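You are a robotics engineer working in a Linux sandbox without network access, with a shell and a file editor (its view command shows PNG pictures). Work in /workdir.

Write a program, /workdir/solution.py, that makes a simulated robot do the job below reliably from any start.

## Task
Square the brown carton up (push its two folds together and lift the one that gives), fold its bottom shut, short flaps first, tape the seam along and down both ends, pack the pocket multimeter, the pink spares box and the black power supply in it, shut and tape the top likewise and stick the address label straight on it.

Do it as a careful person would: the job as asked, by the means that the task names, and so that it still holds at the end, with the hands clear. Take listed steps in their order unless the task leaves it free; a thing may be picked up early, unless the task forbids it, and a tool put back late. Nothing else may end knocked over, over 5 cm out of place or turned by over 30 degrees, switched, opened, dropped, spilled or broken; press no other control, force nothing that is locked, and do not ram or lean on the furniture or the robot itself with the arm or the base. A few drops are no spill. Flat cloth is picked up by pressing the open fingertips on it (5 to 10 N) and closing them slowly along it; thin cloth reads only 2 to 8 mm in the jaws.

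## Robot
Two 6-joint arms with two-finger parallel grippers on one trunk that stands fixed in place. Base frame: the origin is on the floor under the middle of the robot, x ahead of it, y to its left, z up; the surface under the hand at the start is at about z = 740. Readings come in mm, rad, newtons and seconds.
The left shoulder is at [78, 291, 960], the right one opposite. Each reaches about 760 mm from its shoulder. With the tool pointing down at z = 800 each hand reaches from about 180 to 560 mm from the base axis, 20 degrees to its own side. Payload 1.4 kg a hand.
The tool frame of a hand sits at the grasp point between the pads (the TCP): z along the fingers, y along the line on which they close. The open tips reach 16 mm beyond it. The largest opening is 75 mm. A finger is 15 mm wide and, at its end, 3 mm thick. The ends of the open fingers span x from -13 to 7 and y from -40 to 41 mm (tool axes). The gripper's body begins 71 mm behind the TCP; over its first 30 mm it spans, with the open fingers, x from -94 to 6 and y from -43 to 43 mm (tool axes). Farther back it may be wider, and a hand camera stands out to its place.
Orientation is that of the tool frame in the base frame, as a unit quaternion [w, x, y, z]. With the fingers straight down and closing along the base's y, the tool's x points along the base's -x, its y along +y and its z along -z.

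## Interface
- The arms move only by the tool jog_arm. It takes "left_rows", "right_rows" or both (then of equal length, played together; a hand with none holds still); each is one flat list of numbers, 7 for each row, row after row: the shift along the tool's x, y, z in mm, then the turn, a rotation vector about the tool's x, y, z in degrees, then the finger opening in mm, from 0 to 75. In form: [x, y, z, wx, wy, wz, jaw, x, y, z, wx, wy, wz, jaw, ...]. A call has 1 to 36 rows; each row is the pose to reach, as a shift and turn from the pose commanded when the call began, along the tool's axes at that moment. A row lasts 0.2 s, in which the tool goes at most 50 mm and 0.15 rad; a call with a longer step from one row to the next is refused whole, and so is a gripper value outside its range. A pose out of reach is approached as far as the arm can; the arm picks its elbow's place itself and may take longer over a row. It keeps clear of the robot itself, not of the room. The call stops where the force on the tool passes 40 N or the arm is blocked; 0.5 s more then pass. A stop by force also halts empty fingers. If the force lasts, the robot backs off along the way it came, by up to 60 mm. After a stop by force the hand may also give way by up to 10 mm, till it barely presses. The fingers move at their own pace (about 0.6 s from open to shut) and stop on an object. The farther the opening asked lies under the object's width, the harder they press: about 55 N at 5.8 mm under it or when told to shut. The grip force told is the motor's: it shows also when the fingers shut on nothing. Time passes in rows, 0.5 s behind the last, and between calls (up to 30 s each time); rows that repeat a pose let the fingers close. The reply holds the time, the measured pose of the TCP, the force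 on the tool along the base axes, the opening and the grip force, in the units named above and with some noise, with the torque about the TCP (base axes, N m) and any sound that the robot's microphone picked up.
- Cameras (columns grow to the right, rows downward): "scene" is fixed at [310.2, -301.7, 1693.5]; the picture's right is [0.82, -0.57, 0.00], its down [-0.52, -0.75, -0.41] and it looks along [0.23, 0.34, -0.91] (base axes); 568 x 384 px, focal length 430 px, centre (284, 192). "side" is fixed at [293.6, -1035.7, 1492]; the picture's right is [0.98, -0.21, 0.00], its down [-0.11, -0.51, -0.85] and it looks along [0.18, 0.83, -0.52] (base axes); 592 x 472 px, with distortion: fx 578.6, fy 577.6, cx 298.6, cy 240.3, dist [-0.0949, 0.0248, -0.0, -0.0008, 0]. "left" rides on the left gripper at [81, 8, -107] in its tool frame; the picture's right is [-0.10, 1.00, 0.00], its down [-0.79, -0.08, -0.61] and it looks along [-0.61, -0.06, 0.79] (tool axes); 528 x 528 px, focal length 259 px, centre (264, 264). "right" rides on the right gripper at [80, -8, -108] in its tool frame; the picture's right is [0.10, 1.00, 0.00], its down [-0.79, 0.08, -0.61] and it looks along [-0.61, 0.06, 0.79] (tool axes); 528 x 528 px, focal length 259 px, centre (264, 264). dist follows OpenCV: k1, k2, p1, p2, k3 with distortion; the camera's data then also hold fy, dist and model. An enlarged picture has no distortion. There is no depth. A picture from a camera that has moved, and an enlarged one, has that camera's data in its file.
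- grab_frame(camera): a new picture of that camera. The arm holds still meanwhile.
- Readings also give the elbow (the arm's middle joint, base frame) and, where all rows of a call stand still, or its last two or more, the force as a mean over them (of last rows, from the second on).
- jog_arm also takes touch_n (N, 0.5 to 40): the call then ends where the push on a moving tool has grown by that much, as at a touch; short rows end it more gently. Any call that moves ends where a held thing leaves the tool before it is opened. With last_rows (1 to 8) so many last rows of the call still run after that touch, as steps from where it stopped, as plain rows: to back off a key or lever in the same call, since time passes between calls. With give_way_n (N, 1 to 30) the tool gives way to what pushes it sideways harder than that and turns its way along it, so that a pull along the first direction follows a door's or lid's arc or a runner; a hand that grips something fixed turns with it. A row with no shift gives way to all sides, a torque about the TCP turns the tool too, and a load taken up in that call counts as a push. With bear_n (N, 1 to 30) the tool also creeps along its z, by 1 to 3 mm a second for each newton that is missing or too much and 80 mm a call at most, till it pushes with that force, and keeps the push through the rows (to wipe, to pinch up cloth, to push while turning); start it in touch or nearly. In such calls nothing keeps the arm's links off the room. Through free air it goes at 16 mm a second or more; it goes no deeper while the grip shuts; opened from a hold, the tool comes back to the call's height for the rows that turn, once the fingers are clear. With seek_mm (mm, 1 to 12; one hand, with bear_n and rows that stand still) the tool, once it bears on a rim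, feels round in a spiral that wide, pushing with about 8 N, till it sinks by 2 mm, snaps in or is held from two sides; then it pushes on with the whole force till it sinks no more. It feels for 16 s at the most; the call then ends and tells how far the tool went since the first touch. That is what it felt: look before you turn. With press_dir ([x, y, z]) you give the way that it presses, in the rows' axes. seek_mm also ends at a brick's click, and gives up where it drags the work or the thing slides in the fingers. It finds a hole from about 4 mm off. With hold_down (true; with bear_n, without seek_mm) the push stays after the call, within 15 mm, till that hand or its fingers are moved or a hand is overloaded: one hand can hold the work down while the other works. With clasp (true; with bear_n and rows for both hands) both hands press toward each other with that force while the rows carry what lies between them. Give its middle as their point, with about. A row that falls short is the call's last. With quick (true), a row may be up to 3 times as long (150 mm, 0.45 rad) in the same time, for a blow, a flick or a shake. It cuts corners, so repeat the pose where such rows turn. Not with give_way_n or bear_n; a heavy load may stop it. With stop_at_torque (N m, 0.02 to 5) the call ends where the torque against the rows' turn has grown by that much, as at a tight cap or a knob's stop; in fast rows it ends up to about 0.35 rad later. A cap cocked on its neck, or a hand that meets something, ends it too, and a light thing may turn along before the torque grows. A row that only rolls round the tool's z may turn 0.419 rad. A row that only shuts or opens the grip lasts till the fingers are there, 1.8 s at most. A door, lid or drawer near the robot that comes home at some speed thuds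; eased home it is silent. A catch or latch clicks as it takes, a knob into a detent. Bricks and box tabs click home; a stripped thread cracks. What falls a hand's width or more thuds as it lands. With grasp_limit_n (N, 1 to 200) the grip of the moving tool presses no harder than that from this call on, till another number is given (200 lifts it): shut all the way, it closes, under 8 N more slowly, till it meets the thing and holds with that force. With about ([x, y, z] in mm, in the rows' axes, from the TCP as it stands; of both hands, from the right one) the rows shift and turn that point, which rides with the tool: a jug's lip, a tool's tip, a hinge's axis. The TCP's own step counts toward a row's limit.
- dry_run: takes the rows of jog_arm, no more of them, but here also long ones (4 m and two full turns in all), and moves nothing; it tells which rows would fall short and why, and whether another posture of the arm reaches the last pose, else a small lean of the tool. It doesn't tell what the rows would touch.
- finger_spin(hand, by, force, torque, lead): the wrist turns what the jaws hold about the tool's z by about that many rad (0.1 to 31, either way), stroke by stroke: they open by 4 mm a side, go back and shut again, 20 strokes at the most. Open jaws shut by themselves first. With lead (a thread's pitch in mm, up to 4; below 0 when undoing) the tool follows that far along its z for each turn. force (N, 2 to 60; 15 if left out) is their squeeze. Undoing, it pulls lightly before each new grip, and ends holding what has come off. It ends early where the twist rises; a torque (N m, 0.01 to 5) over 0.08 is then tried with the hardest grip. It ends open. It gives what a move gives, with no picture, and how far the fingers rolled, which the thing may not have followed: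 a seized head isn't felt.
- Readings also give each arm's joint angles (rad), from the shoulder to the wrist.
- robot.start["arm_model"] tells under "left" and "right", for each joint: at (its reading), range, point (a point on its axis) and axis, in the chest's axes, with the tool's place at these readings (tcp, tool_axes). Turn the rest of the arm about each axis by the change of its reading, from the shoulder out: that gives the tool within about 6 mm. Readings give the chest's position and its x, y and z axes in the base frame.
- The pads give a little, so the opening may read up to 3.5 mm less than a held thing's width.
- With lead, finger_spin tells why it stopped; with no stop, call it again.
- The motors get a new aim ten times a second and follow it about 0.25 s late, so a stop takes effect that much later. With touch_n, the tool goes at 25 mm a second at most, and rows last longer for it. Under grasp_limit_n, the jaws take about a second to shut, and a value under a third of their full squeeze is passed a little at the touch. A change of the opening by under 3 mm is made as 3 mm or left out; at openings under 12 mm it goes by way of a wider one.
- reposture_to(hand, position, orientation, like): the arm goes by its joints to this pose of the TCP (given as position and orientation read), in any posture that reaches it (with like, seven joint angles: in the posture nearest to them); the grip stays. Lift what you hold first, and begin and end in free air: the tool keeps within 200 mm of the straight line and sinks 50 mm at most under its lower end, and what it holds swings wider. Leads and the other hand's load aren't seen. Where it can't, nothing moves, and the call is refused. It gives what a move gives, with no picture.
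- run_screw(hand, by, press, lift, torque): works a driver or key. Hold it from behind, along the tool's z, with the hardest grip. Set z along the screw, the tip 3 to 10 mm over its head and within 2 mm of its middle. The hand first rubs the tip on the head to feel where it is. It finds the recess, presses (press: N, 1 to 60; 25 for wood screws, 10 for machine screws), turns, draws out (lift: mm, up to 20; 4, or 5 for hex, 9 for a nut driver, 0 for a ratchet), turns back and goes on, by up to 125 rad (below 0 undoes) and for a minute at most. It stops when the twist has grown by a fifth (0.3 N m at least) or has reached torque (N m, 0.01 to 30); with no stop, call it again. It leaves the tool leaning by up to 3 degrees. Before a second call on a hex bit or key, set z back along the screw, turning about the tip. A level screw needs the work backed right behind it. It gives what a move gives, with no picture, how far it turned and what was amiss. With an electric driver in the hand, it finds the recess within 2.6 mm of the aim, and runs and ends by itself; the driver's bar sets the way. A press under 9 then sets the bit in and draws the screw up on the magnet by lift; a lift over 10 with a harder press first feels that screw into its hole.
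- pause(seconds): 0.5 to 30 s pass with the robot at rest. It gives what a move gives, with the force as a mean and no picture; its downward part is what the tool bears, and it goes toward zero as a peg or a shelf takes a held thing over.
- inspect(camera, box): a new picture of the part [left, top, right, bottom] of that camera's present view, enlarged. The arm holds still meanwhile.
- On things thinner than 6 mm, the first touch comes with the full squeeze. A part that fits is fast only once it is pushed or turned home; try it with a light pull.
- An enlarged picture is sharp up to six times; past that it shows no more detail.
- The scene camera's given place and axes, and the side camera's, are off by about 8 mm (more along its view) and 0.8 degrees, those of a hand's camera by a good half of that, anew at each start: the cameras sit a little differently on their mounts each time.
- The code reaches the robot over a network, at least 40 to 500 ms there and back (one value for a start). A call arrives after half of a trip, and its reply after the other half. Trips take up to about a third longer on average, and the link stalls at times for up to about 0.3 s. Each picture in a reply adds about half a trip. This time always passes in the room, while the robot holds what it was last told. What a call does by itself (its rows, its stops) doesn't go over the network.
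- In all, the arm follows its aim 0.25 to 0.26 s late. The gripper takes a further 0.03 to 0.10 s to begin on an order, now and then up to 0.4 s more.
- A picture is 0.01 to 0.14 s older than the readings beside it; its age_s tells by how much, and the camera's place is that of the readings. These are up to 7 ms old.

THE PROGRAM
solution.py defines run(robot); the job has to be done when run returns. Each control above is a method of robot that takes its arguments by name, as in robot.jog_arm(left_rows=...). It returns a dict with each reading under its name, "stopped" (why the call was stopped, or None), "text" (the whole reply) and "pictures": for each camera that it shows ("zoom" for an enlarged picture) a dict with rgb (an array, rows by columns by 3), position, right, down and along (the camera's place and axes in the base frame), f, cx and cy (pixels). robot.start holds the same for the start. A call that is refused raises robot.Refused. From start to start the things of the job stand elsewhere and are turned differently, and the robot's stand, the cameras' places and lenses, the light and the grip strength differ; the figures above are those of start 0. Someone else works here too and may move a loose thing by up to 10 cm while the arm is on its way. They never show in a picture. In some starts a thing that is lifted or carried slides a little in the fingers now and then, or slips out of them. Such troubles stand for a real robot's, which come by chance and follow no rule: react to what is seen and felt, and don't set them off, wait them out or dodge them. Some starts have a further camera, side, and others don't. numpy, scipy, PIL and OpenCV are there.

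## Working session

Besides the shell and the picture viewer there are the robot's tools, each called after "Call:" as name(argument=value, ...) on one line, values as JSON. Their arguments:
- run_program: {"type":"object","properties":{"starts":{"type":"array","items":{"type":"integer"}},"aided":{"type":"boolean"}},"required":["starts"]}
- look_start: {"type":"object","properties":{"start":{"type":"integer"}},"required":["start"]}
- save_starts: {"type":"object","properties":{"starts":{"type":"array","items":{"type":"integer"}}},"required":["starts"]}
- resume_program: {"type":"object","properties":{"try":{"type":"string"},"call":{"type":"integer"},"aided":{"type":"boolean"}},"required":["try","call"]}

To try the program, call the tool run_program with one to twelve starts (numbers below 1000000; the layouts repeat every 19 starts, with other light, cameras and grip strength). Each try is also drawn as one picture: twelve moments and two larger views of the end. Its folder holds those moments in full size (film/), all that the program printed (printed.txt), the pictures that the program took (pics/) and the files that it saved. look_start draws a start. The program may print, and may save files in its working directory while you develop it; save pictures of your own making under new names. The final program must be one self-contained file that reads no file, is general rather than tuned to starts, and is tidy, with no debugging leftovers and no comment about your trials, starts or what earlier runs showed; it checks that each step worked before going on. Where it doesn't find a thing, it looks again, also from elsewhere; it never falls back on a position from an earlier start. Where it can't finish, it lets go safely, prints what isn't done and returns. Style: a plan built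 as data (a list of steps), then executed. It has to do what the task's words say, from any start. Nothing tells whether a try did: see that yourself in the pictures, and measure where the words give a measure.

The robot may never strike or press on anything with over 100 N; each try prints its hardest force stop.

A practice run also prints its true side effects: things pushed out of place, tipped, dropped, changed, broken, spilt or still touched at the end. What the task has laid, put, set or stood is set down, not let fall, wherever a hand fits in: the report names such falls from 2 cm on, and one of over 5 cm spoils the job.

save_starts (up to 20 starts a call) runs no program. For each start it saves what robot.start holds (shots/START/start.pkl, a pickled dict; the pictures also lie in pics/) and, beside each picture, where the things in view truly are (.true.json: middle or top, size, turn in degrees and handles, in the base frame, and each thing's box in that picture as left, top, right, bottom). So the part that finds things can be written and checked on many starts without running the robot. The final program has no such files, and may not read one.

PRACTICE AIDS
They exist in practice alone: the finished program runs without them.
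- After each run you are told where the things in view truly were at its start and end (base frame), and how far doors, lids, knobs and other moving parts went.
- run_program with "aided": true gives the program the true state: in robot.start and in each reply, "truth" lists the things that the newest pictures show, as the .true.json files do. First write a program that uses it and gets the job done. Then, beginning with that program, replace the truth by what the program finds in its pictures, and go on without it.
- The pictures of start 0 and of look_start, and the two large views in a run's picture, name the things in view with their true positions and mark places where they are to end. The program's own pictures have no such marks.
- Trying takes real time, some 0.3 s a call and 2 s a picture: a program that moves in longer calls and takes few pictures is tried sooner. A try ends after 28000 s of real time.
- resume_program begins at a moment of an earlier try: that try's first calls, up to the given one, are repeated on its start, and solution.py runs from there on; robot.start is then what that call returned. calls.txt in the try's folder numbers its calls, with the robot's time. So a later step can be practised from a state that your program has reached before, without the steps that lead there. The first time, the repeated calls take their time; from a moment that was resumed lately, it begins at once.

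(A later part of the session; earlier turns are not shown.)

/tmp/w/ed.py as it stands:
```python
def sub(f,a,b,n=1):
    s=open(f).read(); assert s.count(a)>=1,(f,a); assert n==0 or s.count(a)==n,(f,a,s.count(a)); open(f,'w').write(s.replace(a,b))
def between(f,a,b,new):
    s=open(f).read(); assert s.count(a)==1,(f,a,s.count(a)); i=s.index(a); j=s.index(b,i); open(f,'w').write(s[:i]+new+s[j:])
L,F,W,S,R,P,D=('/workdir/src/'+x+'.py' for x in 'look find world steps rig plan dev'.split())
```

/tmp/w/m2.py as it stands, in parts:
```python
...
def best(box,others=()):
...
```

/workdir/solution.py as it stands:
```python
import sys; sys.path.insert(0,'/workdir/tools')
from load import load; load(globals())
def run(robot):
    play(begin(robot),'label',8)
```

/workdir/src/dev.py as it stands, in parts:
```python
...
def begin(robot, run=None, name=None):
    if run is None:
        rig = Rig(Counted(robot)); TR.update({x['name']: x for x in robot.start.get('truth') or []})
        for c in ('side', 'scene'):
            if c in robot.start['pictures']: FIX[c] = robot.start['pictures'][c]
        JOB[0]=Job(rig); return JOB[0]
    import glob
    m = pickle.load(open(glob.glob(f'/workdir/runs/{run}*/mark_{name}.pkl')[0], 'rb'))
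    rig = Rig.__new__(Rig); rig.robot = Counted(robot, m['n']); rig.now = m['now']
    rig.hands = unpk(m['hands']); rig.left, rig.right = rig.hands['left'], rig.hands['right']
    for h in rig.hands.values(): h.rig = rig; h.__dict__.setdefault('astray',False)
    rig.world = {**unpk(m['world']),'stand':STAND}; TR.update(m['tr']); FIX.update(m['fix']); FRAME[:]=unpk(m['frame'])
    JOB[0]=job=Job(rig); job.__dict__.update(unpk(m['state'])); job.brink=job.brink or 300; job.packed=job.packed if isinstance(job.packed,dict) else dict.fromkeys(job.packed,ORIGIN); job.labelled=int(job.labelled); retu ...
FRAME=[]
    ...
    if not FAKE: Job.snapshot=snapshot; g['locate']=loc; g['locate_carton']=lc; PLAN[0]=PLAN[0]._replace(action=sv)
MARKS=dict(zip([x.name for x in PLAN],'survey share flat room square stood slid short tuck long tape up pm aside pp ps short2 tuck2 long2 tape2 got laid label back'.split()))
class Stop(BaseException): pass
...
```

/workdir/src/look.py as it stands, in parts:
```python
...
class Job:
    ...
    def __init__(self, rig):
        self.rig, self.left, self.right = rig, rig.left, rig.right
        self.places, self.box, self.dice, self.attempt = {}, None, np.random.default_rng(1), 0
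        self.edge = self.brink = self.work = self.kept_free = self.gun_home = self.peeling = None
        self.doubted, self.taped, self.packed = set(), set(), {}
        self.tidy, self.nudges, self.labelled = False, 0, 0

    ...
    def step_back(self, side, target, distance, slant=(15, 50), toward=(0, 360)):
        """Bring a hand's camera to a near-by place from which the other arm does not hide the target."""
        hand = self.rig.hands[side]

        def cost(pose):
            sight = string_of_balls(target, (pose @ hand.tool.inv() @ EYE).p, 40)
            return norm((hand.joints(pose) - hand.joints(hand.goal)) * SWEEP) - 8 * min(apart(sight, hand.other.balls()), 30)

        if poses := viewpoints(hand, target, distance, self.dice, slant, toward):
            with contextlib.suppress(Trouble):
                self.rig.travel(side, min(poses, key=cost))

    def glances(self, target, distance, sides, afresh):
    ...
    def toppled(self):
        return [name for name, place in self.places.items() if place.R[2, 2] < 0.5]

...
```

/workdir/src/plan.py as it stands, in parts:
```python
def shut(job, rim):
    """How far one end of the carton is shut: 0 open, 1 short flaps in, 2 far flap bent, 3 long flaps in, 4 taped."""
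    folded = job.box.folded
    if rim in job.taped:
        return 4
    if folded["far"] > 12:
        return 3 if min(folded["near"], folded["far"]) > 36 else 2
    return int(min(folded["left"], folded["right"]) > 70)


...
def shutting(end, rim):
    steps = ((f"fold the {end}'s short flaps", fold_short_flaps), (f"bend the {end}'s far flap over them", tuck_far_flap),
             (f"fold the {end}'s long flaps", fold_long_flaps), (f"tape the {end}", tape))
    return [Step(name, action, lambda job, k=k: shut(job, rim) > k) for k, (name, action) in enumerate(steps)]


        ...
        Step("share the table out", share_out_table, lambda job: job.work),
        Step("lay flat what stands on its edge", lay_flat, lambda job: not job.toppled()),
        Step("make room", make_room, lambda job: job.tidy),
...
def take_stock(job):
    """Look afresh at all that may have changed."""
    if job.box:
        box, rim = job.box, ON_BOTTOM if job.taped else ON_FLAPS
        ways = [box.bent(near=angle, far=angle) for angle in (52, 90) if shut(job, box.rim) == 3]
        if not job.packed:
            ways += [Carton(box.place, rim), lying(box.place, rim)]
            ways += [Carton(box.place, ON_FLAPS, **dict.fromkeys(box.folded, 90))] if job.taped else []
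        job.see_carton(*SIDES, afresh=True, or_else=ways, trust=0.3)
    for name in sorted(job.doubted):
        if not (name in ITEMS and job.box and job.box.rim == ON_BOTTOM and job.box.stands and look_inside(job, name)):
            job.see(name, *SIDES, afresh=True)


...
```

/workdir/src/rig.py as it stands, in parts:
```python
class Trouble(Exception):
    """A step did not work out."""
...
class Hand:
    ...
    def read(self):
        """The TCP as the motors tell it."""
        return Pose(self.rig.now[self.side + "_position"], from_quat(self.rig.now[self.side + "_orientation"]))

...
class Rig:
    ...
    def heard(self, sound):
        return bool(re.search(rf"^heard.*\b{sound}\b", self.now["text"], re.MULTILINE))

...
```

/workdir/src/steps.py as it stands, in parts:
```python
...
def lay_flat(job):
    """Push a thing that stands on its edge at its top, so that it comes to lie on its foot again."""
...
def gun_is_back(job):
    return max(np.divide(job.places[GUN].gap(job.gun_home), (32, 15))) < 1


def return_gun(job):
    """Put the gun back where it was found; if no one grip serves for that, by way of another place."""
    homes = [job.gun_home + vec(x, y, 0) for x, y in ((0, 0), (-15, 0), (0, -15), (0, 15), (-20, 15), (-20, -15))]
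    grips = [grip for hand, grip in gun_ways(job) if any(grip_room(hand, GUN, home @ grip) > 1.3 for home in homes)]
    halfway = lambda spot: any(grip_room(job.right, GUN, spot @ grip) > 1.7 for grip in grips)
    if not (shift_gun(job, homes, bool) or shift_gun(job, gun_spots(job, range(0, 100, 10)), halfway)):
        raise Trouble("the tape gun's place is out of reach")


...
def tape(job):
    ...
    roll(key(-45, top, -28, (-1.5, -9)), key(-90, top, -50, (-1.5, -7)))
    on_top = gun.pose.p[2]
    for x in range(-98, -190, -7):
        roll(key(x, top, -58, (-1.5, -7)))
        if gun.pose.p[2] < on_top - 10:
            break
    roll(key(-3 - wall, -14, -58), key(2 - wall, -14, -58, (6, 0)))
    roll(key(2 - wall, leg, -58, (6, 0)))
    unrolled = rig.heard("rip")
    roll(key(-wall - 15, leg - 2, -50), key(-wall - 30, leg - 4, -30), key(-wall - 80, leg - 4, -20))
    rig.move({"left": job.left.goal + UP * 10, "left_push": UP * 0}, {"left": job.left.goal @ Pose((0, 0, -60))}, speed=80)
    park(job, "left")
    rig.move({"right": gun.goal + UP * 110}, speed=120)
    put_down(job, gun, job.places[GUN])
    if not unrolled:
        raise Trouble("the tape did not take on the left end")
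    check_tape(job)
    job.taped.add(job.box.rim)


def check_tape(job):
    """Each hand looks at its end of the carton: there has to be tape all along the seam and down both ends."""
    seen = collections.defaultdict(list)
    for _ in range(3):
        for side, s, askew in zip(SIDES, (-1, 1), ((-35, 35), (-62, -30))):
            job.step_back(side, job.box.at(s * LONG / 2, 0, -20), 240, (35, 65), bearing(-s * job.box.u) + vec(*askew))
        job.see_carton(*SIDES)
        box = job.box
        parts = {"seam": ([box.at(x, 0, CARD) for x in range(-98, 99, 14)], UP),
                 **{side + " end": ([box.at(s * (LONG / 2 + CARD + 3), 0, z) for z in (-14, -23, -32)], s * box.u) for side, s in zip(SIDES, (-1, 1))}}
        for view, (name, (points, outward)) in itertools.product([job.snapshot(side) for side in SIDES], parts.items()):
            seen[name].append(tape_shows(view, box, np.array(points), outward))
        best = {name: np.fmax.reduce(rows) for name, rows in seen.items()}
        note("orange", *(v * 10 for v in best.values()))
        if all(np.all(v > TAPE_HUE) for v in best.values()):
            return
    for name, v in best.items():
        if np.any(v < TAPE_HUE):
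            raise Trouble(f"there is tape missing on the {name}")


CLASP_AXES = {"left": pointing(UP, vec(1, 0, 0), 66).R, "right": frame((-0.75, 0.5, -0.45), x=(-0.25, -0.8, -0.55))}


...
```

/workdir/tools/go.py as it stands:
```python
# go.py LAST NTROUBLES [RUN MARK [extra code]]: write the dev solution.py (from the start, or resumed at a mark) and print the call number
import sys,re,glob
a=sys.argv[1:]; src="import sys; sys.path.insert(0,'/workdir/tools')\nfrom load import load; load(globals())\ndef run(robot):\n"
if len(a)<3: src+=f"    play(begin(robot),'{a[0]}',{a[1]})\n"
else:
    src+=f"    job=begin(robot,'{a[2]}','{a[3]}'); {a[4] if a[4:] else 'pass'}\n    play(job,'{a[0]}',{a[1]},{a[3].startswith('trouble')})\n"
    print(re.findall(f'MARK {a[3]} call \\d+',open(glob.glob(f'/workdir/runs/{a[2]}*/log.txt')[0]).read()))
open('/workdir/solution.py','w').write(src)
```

```bash
cd /workdir; python3 - <<'E'
exec(open('/tmp/w/ed.py').read())
sub(P,'''3 long flaps in, 4 taped."""
    folded = job.box.folded
    if rim in job.taped:
        return 4
''','''3 long flaps in, 4 taped, 5 checked."""
    folded = job.box.folded
    if rim in job.taped:
        return 4 + (rim in job.sealed)
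''')
sub(P,'''(f"tape the {end}", tape))''','''(f"tape the {end}", tape), (f"check the {end}'s tape", check_tape))''')
sub(P,'lambda job: not job.toppled()),','lambda job: not job.toppled() or ON_BOTTOM in job.sealed),')
sub(P,'''            job.see(name, *SIDES, afresh=True)
''','''            with contextlib.suppress(Trouble):
                job.see(name, *SIDES, afresh=True)
''')
sub(L,'self.doubted, self.taped, self.packed = set(), set(), {}','self.doubted, self.taped, self.sealed, self.packed = set(), set(), set(), {}')
sub(S,'''    unrolled = rig.heard("rip")
''','''    if rig.heard("rip"):
        job.taped.add(job.box.rim)
''')
sub(S,'''    if not unrolled:
        raise Trouble("the tape did not take on the left end")
    check_tape(job)
    job.taped.add(job.box.rim)
''','''    if job.box.rim not in job.taped:
        raise Trouble("the tape did not take on the left end")
''')
sub(S,'''            return
    for name, v in best.items():
        if np.any(v < TAPE_HUE):
            raise Trouble(f"there is tape missing on the {name}")
''','''            break
    for name, v in best.items():
        if np.any(v < TAPE_HUE):
            job.taped.discard(box.rim)
            raise Trouble(f"there is tape missing on the {name}")
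    job.sealed.add(box.rim)
''')
sub(S,'''    return max(np.divide(job.places[GUN].gap(job.gun_home), (32, 15))) < 1''','''    return GUN not in job.doubted and max(np.divide(job.places[GUN].gap(job.gun_home), (32, 20))) < 1''')
sub(S,'''    homes = [job.gun_home''','''    if job.toppled():
        return lay_flat(job)
    homes = [job.gun_home''')
sub(D,"long tape up pm","long tape chk up pm"); sub(D,"long2 tape2 got","long2 tape2 chk2 got")
sub(D,"job.labelled=int(job.labelled); return job","job.labelled=int(job.labelled); job.sealed=job.sealed if 'sealed' in m['state'] else set(job.taped); return job")
E
grep -n "taped" src/*.py | cut -c1-170; python3 tools/go.py back 4 077_start136 trouble1
```

```text
src/dev.py:78:    JOB[0]=job=Job(rig); job.__dict__.update(unpk(m['state'])); job.brink=job.brink or 300; job.packed=job.packed if isinstance(job.packed,dict) else dict.f
src/find.py:96:def carton_look(box, taped):
src/find.py:97:    return Outline(box.boxes(), [(box.at(-107, y, CARD), box.at(107, y, CARD)) for y in (-24, 24) if taped], step=10)
src/look.py:44:        self.doubted, self.taped, self.sealed, self.packed = set(), set(), set(), {}
src/look.py:163:        nearer = (work @ vec(-310, 0, 0) - place @ vec(-310, 0, 0))[0] if self.box.rim == ON_BOTTOM and len(self.taped) < 2 else 0
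src/plan.py:2:    """How far one end of the carton is shut: 0 open, 1 short flaps in, 2 far flap bent, 3 long flaps in, 4 taped, 5 checked."""
src/plan.py:4:    if rim in job.taped:
src/plan.py:72:        box, rim = job.box, ON_BOTTOM if job.taped else ON_FLAPS
src/plan.py:76:            ways += [Carton(box.place, ON_FLAPS, **dict.fromkeys(box.folded, 90))] if job.taped else []
src/steps.py:650:        job.taped.add(job.box.rim)
src/steps.py:656:    if job.box.rim not in job.taped:
src/steps.py:678:            job.taped.discard(box.rim)
src/steps.py:720:    """Clasp the carton off its middle and lift it: it swings between the fingertips, and is set down with its taped end away."""
['MARK trouble1 call 484']
```

```bash
cd /workdir; cat solution.py | head -30; wc -l src/*.py; cat src/plan.py
```

```text
import sys; sys.path.insert(0,'/workdir/tools')
from load import load; load(globals())
def run(robot):
    job=begin(robot,'077_start136','trouble1'); pass
    play(job,'back',4,True)
   112 src/base.py
   130 src/cam.py
   147 src/dev.py
   160 src/edges.py
   150 src/find.py
   221 src/look.py
   114 src/plan.py
   330 src/rig.py
   963 src/steps.py
   188 src/world.py
  2515 total
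def shut(job, rim):
    """How far one end of the carton is shut: 0 open, 1 short flaps in, 2 far flap bent, 3 long flaps in, 4 taped, 5 checked."""
    folded = job.box.folded
    if rim in job.taped:
        return 4 + (rim in job.sealed)
    if folded["far"] > 12:
        return 3 if min(folded["near"], folded["far"]) > 36 else 2
    return int(min(folded["left"], folded["right"]) > 70)


Step = collections.namedtuple("Step", "name action done")


def shutting(end, rim):
    steps = ((f"fold the {end}'s short flaps", fold_short_flaps), (f"bend the {end}'s far flap over them", tuck_far_flap),
             (f"fold the {end}'s long flaps", fold_long_flaps), (f"tape the {end}", tape), (f"check the {end}'s tape", check_tape))
    return [Step(name, action, lambda job, k=k: shut(job, rim) > k) for k, (name, action) in enumerate(steps)]


def packing(name):
    return Step(f"pack the {name}", lambda job: pack(job, name), lambda job: name in job.packed)


PLAN = [Step("look the table over", survey, lambda job: job.edge is not None),
        Step("share the table out", share_out_table, lambda job: job.work),
        Step("lay flat what stands on its edge", lay_flat, lambda job: not job.toppled() or ON_BOTTOM in job.sealed),
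        Step("make room", make_room, lambda job: job.tidy),
        Step("square the carton up", square_up, lambda job: job.box),
        Step("stand the carton up", stand_up, lambda job: job.box.stands),
        Step("slide the carton to the work place", slide_carton, lambda job: job.in_place() or job.labelled or job.left.held == LABEL),
        *shutting("bottom", ON_FLAPS),
        Step("lay the carton on its side", lay_down, lambda job: job.box.rim == ON_BOTTOM),
        packing(METER),
        Step("push the multimeter aside", push_meter_aside, meter_is_aside),
        packing(SPARES),
        packing(SUPPLY),
        *shutting("top", ON_BOTTOM),
        Step("take the label", take_label, lambda job: job.labelled or job.left.held == LABEL),
        Step("lay the label on", lay_label, lambda job: job.labelled),
        Step("press the label down", press_label, lambda job: job.labelled > 1),
        Step("put the tape gun back", return_gun, gun_is_back)]


def free_hands(job):
    """Stop pushing, set down what is still in the fingers, and park the hands."""
    rig = job.rig
    rig.let_go(*SIDES)
    for side, hand in rig.hands.items():
        if hand.held and not job.still_holds(hand):
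            name, place = hand.held, release(job, hand, 0)
            job.know(name, level((*place.p[:2], TABLE), bearing(job.places[name].R[:, 0])))
            job.doubted.add(name)
        if not hand.held:
            hand.use(TIP)
            rig.go({side + "_jaw": min(hand.width + 14, 75) if hand.width > hand.jaw + 1.5 else hand.jaw, "rows": 3}, rest=0)
        if job.box and job.box.rim == ON_BOTTOM and not shut(job, ON_BOTTOM) and job.box.holds(hand.goal.p):
            rig.go({side: hand.goal + UP * (TABLE + 205 - hand.goal.p[2])}, speed=70)
        elif not hand.held:
            rig.go({side: hand.goal @ Pose((0, 0, -25))}, speed=60)
    for side in sorted(SIDES, key=lambda side: -rig.hands[side].goal.p[2]):
        if not rig.hands[side].held:
            park(job, side)
    for side, hand in rig.hands.items():
        if hand.held and hand.held != LABEL:
            put_down(job, hand, job.places[hand.held])
            park(job, side)


def take_stock(job):
    """Look afresh at all that may have changed."""
    if job.box:
        box, rim = job.box, ON_BOTTOM if job.taped else ON_FLAPS
        ways = [box.bent(near=angle, far=angle) for angle in (52, 90) if shut(job, box.rim) == 3]
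        if not job.packed:
            ways += [Carton(box.place, rim), lying(box.place, rim)]
            ways += [Carton(box.place, ON_FLAPS, **dict.fromkeys(box.folded, 90))] if job.taped else []
        job.see_carton(*SIDES, afresh=True, or_else=ways, trust=0.3)
    for name in sorted(job.doubted):
        if not (name in ITEMS and job.box and job.box.rim == ON_BOTTOM and job.box.stands and look_inside(job, name)):
            with contextlib.suppress(Trouble):
                job.see(name, *SIDES, afresh=True)


def carry_out(job, steps):
    """Always do the first step that is not done; after trouble, clear up and take stock first. Returns the steps left."""
    tries, upset = collections.Counter(), False
    while step := next((step for step in steps if not step.done(job)), None):
        tries[step] += 1
        if tries[step] > 8:
            return steps[steps.index(step):]
        job.attempt = tries[step] - 1
        try:
            if upset:
                free_hands(job)
                take_stock(job)
                tries[step], upset = tries[step] - 1, False
            else:
                step.action(job)
                done(job, step)
        except (Trouble, job.rig.robot.Refused) as trouble:
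            print(f"{step.name}: {trouble}")
            failed(job, step, trouble)
            upset = True
    return []


def run(robot):
    job = Job(Rig(robot))
    left = carry_out(job, PLAN)
    with contextlib.suppress(Trouble, robot.Refused):
        free_hands(job)
        if job.left.held == LABEL:
            give_label_back(job)
    print("Not done: " + "; ".join(step.name for step in left) if left else "The job is done.")
```

Call:
resume_program(try="077_start136", call=484, aided=true)

```text
start 136: the program ran to its end; ended at 1841 s after 146 calls; force stops 0; side effects: none; picture: runs/078_start136/film.png
truly, at the start (base frame, mm): brown carton middle [360.0, -172.0, 742.0], turned -93.0 degrees; pocket multimeter middle [281.0, 144.0, 754.0], turned -89.0 degrees; brown carton inside top [318.0, -170.0, 818.0], turned -93.0 degrees; pink spares box middle [283.0, 43.0, 754.0], turned 11.0 degrees; black power supply middle [408.0, 39.0, 755.0], turned -84.0 degrees; address label middle [397.0, 182.0, 815.0], turned -101.0 degrees; brown carton left bottom flap middle [280.0, -133.0, 748.0], turned to 0.0 degrees (shut 90.0, open 0.0); brown carton front bottom flap middle [274.0, -168.0, 742.0], turned to 0.0 degrees (shut 90.0, open 0.0); label feeder middle [422.0, 177.0, 777.0], turned -101.0 degrees; brown carton left wall middle [362.0, -137.0, 748.0], turned to 2.0 degrees (shut 90.0, open 0.0); brown carton back bottom flap middle [267.0, -318.0, 751.0], turned to 0.0 degrees (shut 90.0, open 0.0); brown carton left top flap middle [444.0, -141.0, 748.0], turned to 0.0 degrees (shut 90.0, open 0.0); brown carton front top flap middle [446.0, -177.0, 742.0], turned to 0.0 degrees (shut 90.0, open 0.0); brown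 carton back wall middle [353.0, -322.0, 751.0], turned to 178.0 degrees (shut 90.0, open 0.0); brown carton back top flap middle [439.0, -326.0, 751.0], turned to 0.0 degrees (shut 90.0, open 0.0)
truly, at the end (base frame, mm): brown carton middle [485.0, -124.0, 790.0], turned -60.0 degrees; pocket multimeter middle [380.0, -189.0, 762.0], turned 30.0 degrees; pink spares box middle [425.0, -115.0, 761.0], turned 30.0 degrees; black power supply middle [471.0, -198.0, 762.0], turned -149.0 degrees; address label middle [443.0, -148.0, 840.0], turned -149.0 degrees; brown carton front top flap middle [452.0, -143.0, 838.0], turned to 90.3 degrees (shut 90.0, open 0.0); brown carton left top flap middle [383.0, -99.0, 834.0], turned to 90.0 degrees (shut 90.0, open 0.0); brown carton back top flap middle [387.0, -184.0, 838.0], turned to 90.2 degrees (shut 90.0, open 0.0); brown carton right top flap middle [456.0, -228.0, 834.0], turned to 90.0 degrees (shut 90.0, open 0.0); brown carton left wall middle [364.0, -67.0, 790.0], turned to 88.8 degrees (shut 90.0, open 0.0); brown carton back wall middle [354.0, -203.0, 790.0], turned to 91.2 degrees (shut 90.0, open 0.0); brown carton front bottom flap middle [452.0, -143.0, 742.0], turned to 90.0 degrees (shut 90.0, open 0.0); brown carton left bottom flap middle [383.0, -99.0, 745.0], turned to 89.7 degrees (shut 90.0, open 0.0); brown carton right wall middle [476.0, -260.0, 790.0], turned to 88.8 degrees (shut 90.0, open 0.0); brown carton back bottom flap middle [387.0, -184.0, 742.0], turned to 90.0 degrees (shut 90.0, open 0.0); carton leaflet middle [763.0, -97.0, 873.0], turned -90.0 degrees
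truly, parts that move: brown carton left bottom flap turns from 90 (shut) to 0 (open) degrees: 0 at the start, 0 to 151.9 on the way, 89.7 at the end; brown carton front bottom flap turns from 90 (shut) to 0 (open) degrees: 0 at the start, -7.7 to 90.4 on the way, 90 at the end; brown carton left wall turns from 90 (shut) to 0 (open) degrees: 2 at the start, 2 to 135 on the way, 88.8 at the end; brown carton back bottom flap turns from 90 (shut) to 0 (open) degrees: 0 at the start, -1.6 to 90.4 on the way, 90 at the end; brown carton left top flap turns from 90 (shut) to 0 (open) degrees: 0 at the start, -1.5 to 139.7 on the way, 90 at the end; brown carton front top flap turns from 90 (shut) to 0 (open) degrees: 0 at the start, -1.7 to 90.4 on the way, 90.3 at the end; brown carton back wall turns from 90 (shut) to 0 (open) degrees: 178 at the start, 45 to 178 on the way, 91.2 at the end; brown carton back top flap turns from 90 (shut) to 0 (open) degrees: 0 at the start, -6.1 to 90.3 on the way, 90.2 at the end
put the tape gun back: the tape gun stands on its edge
put the tape gun back: the tape gun stands on its edge
put the tape gun back: the tape gun stands on its edge
put the tape gun back: the tape gun stands on its edge
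```

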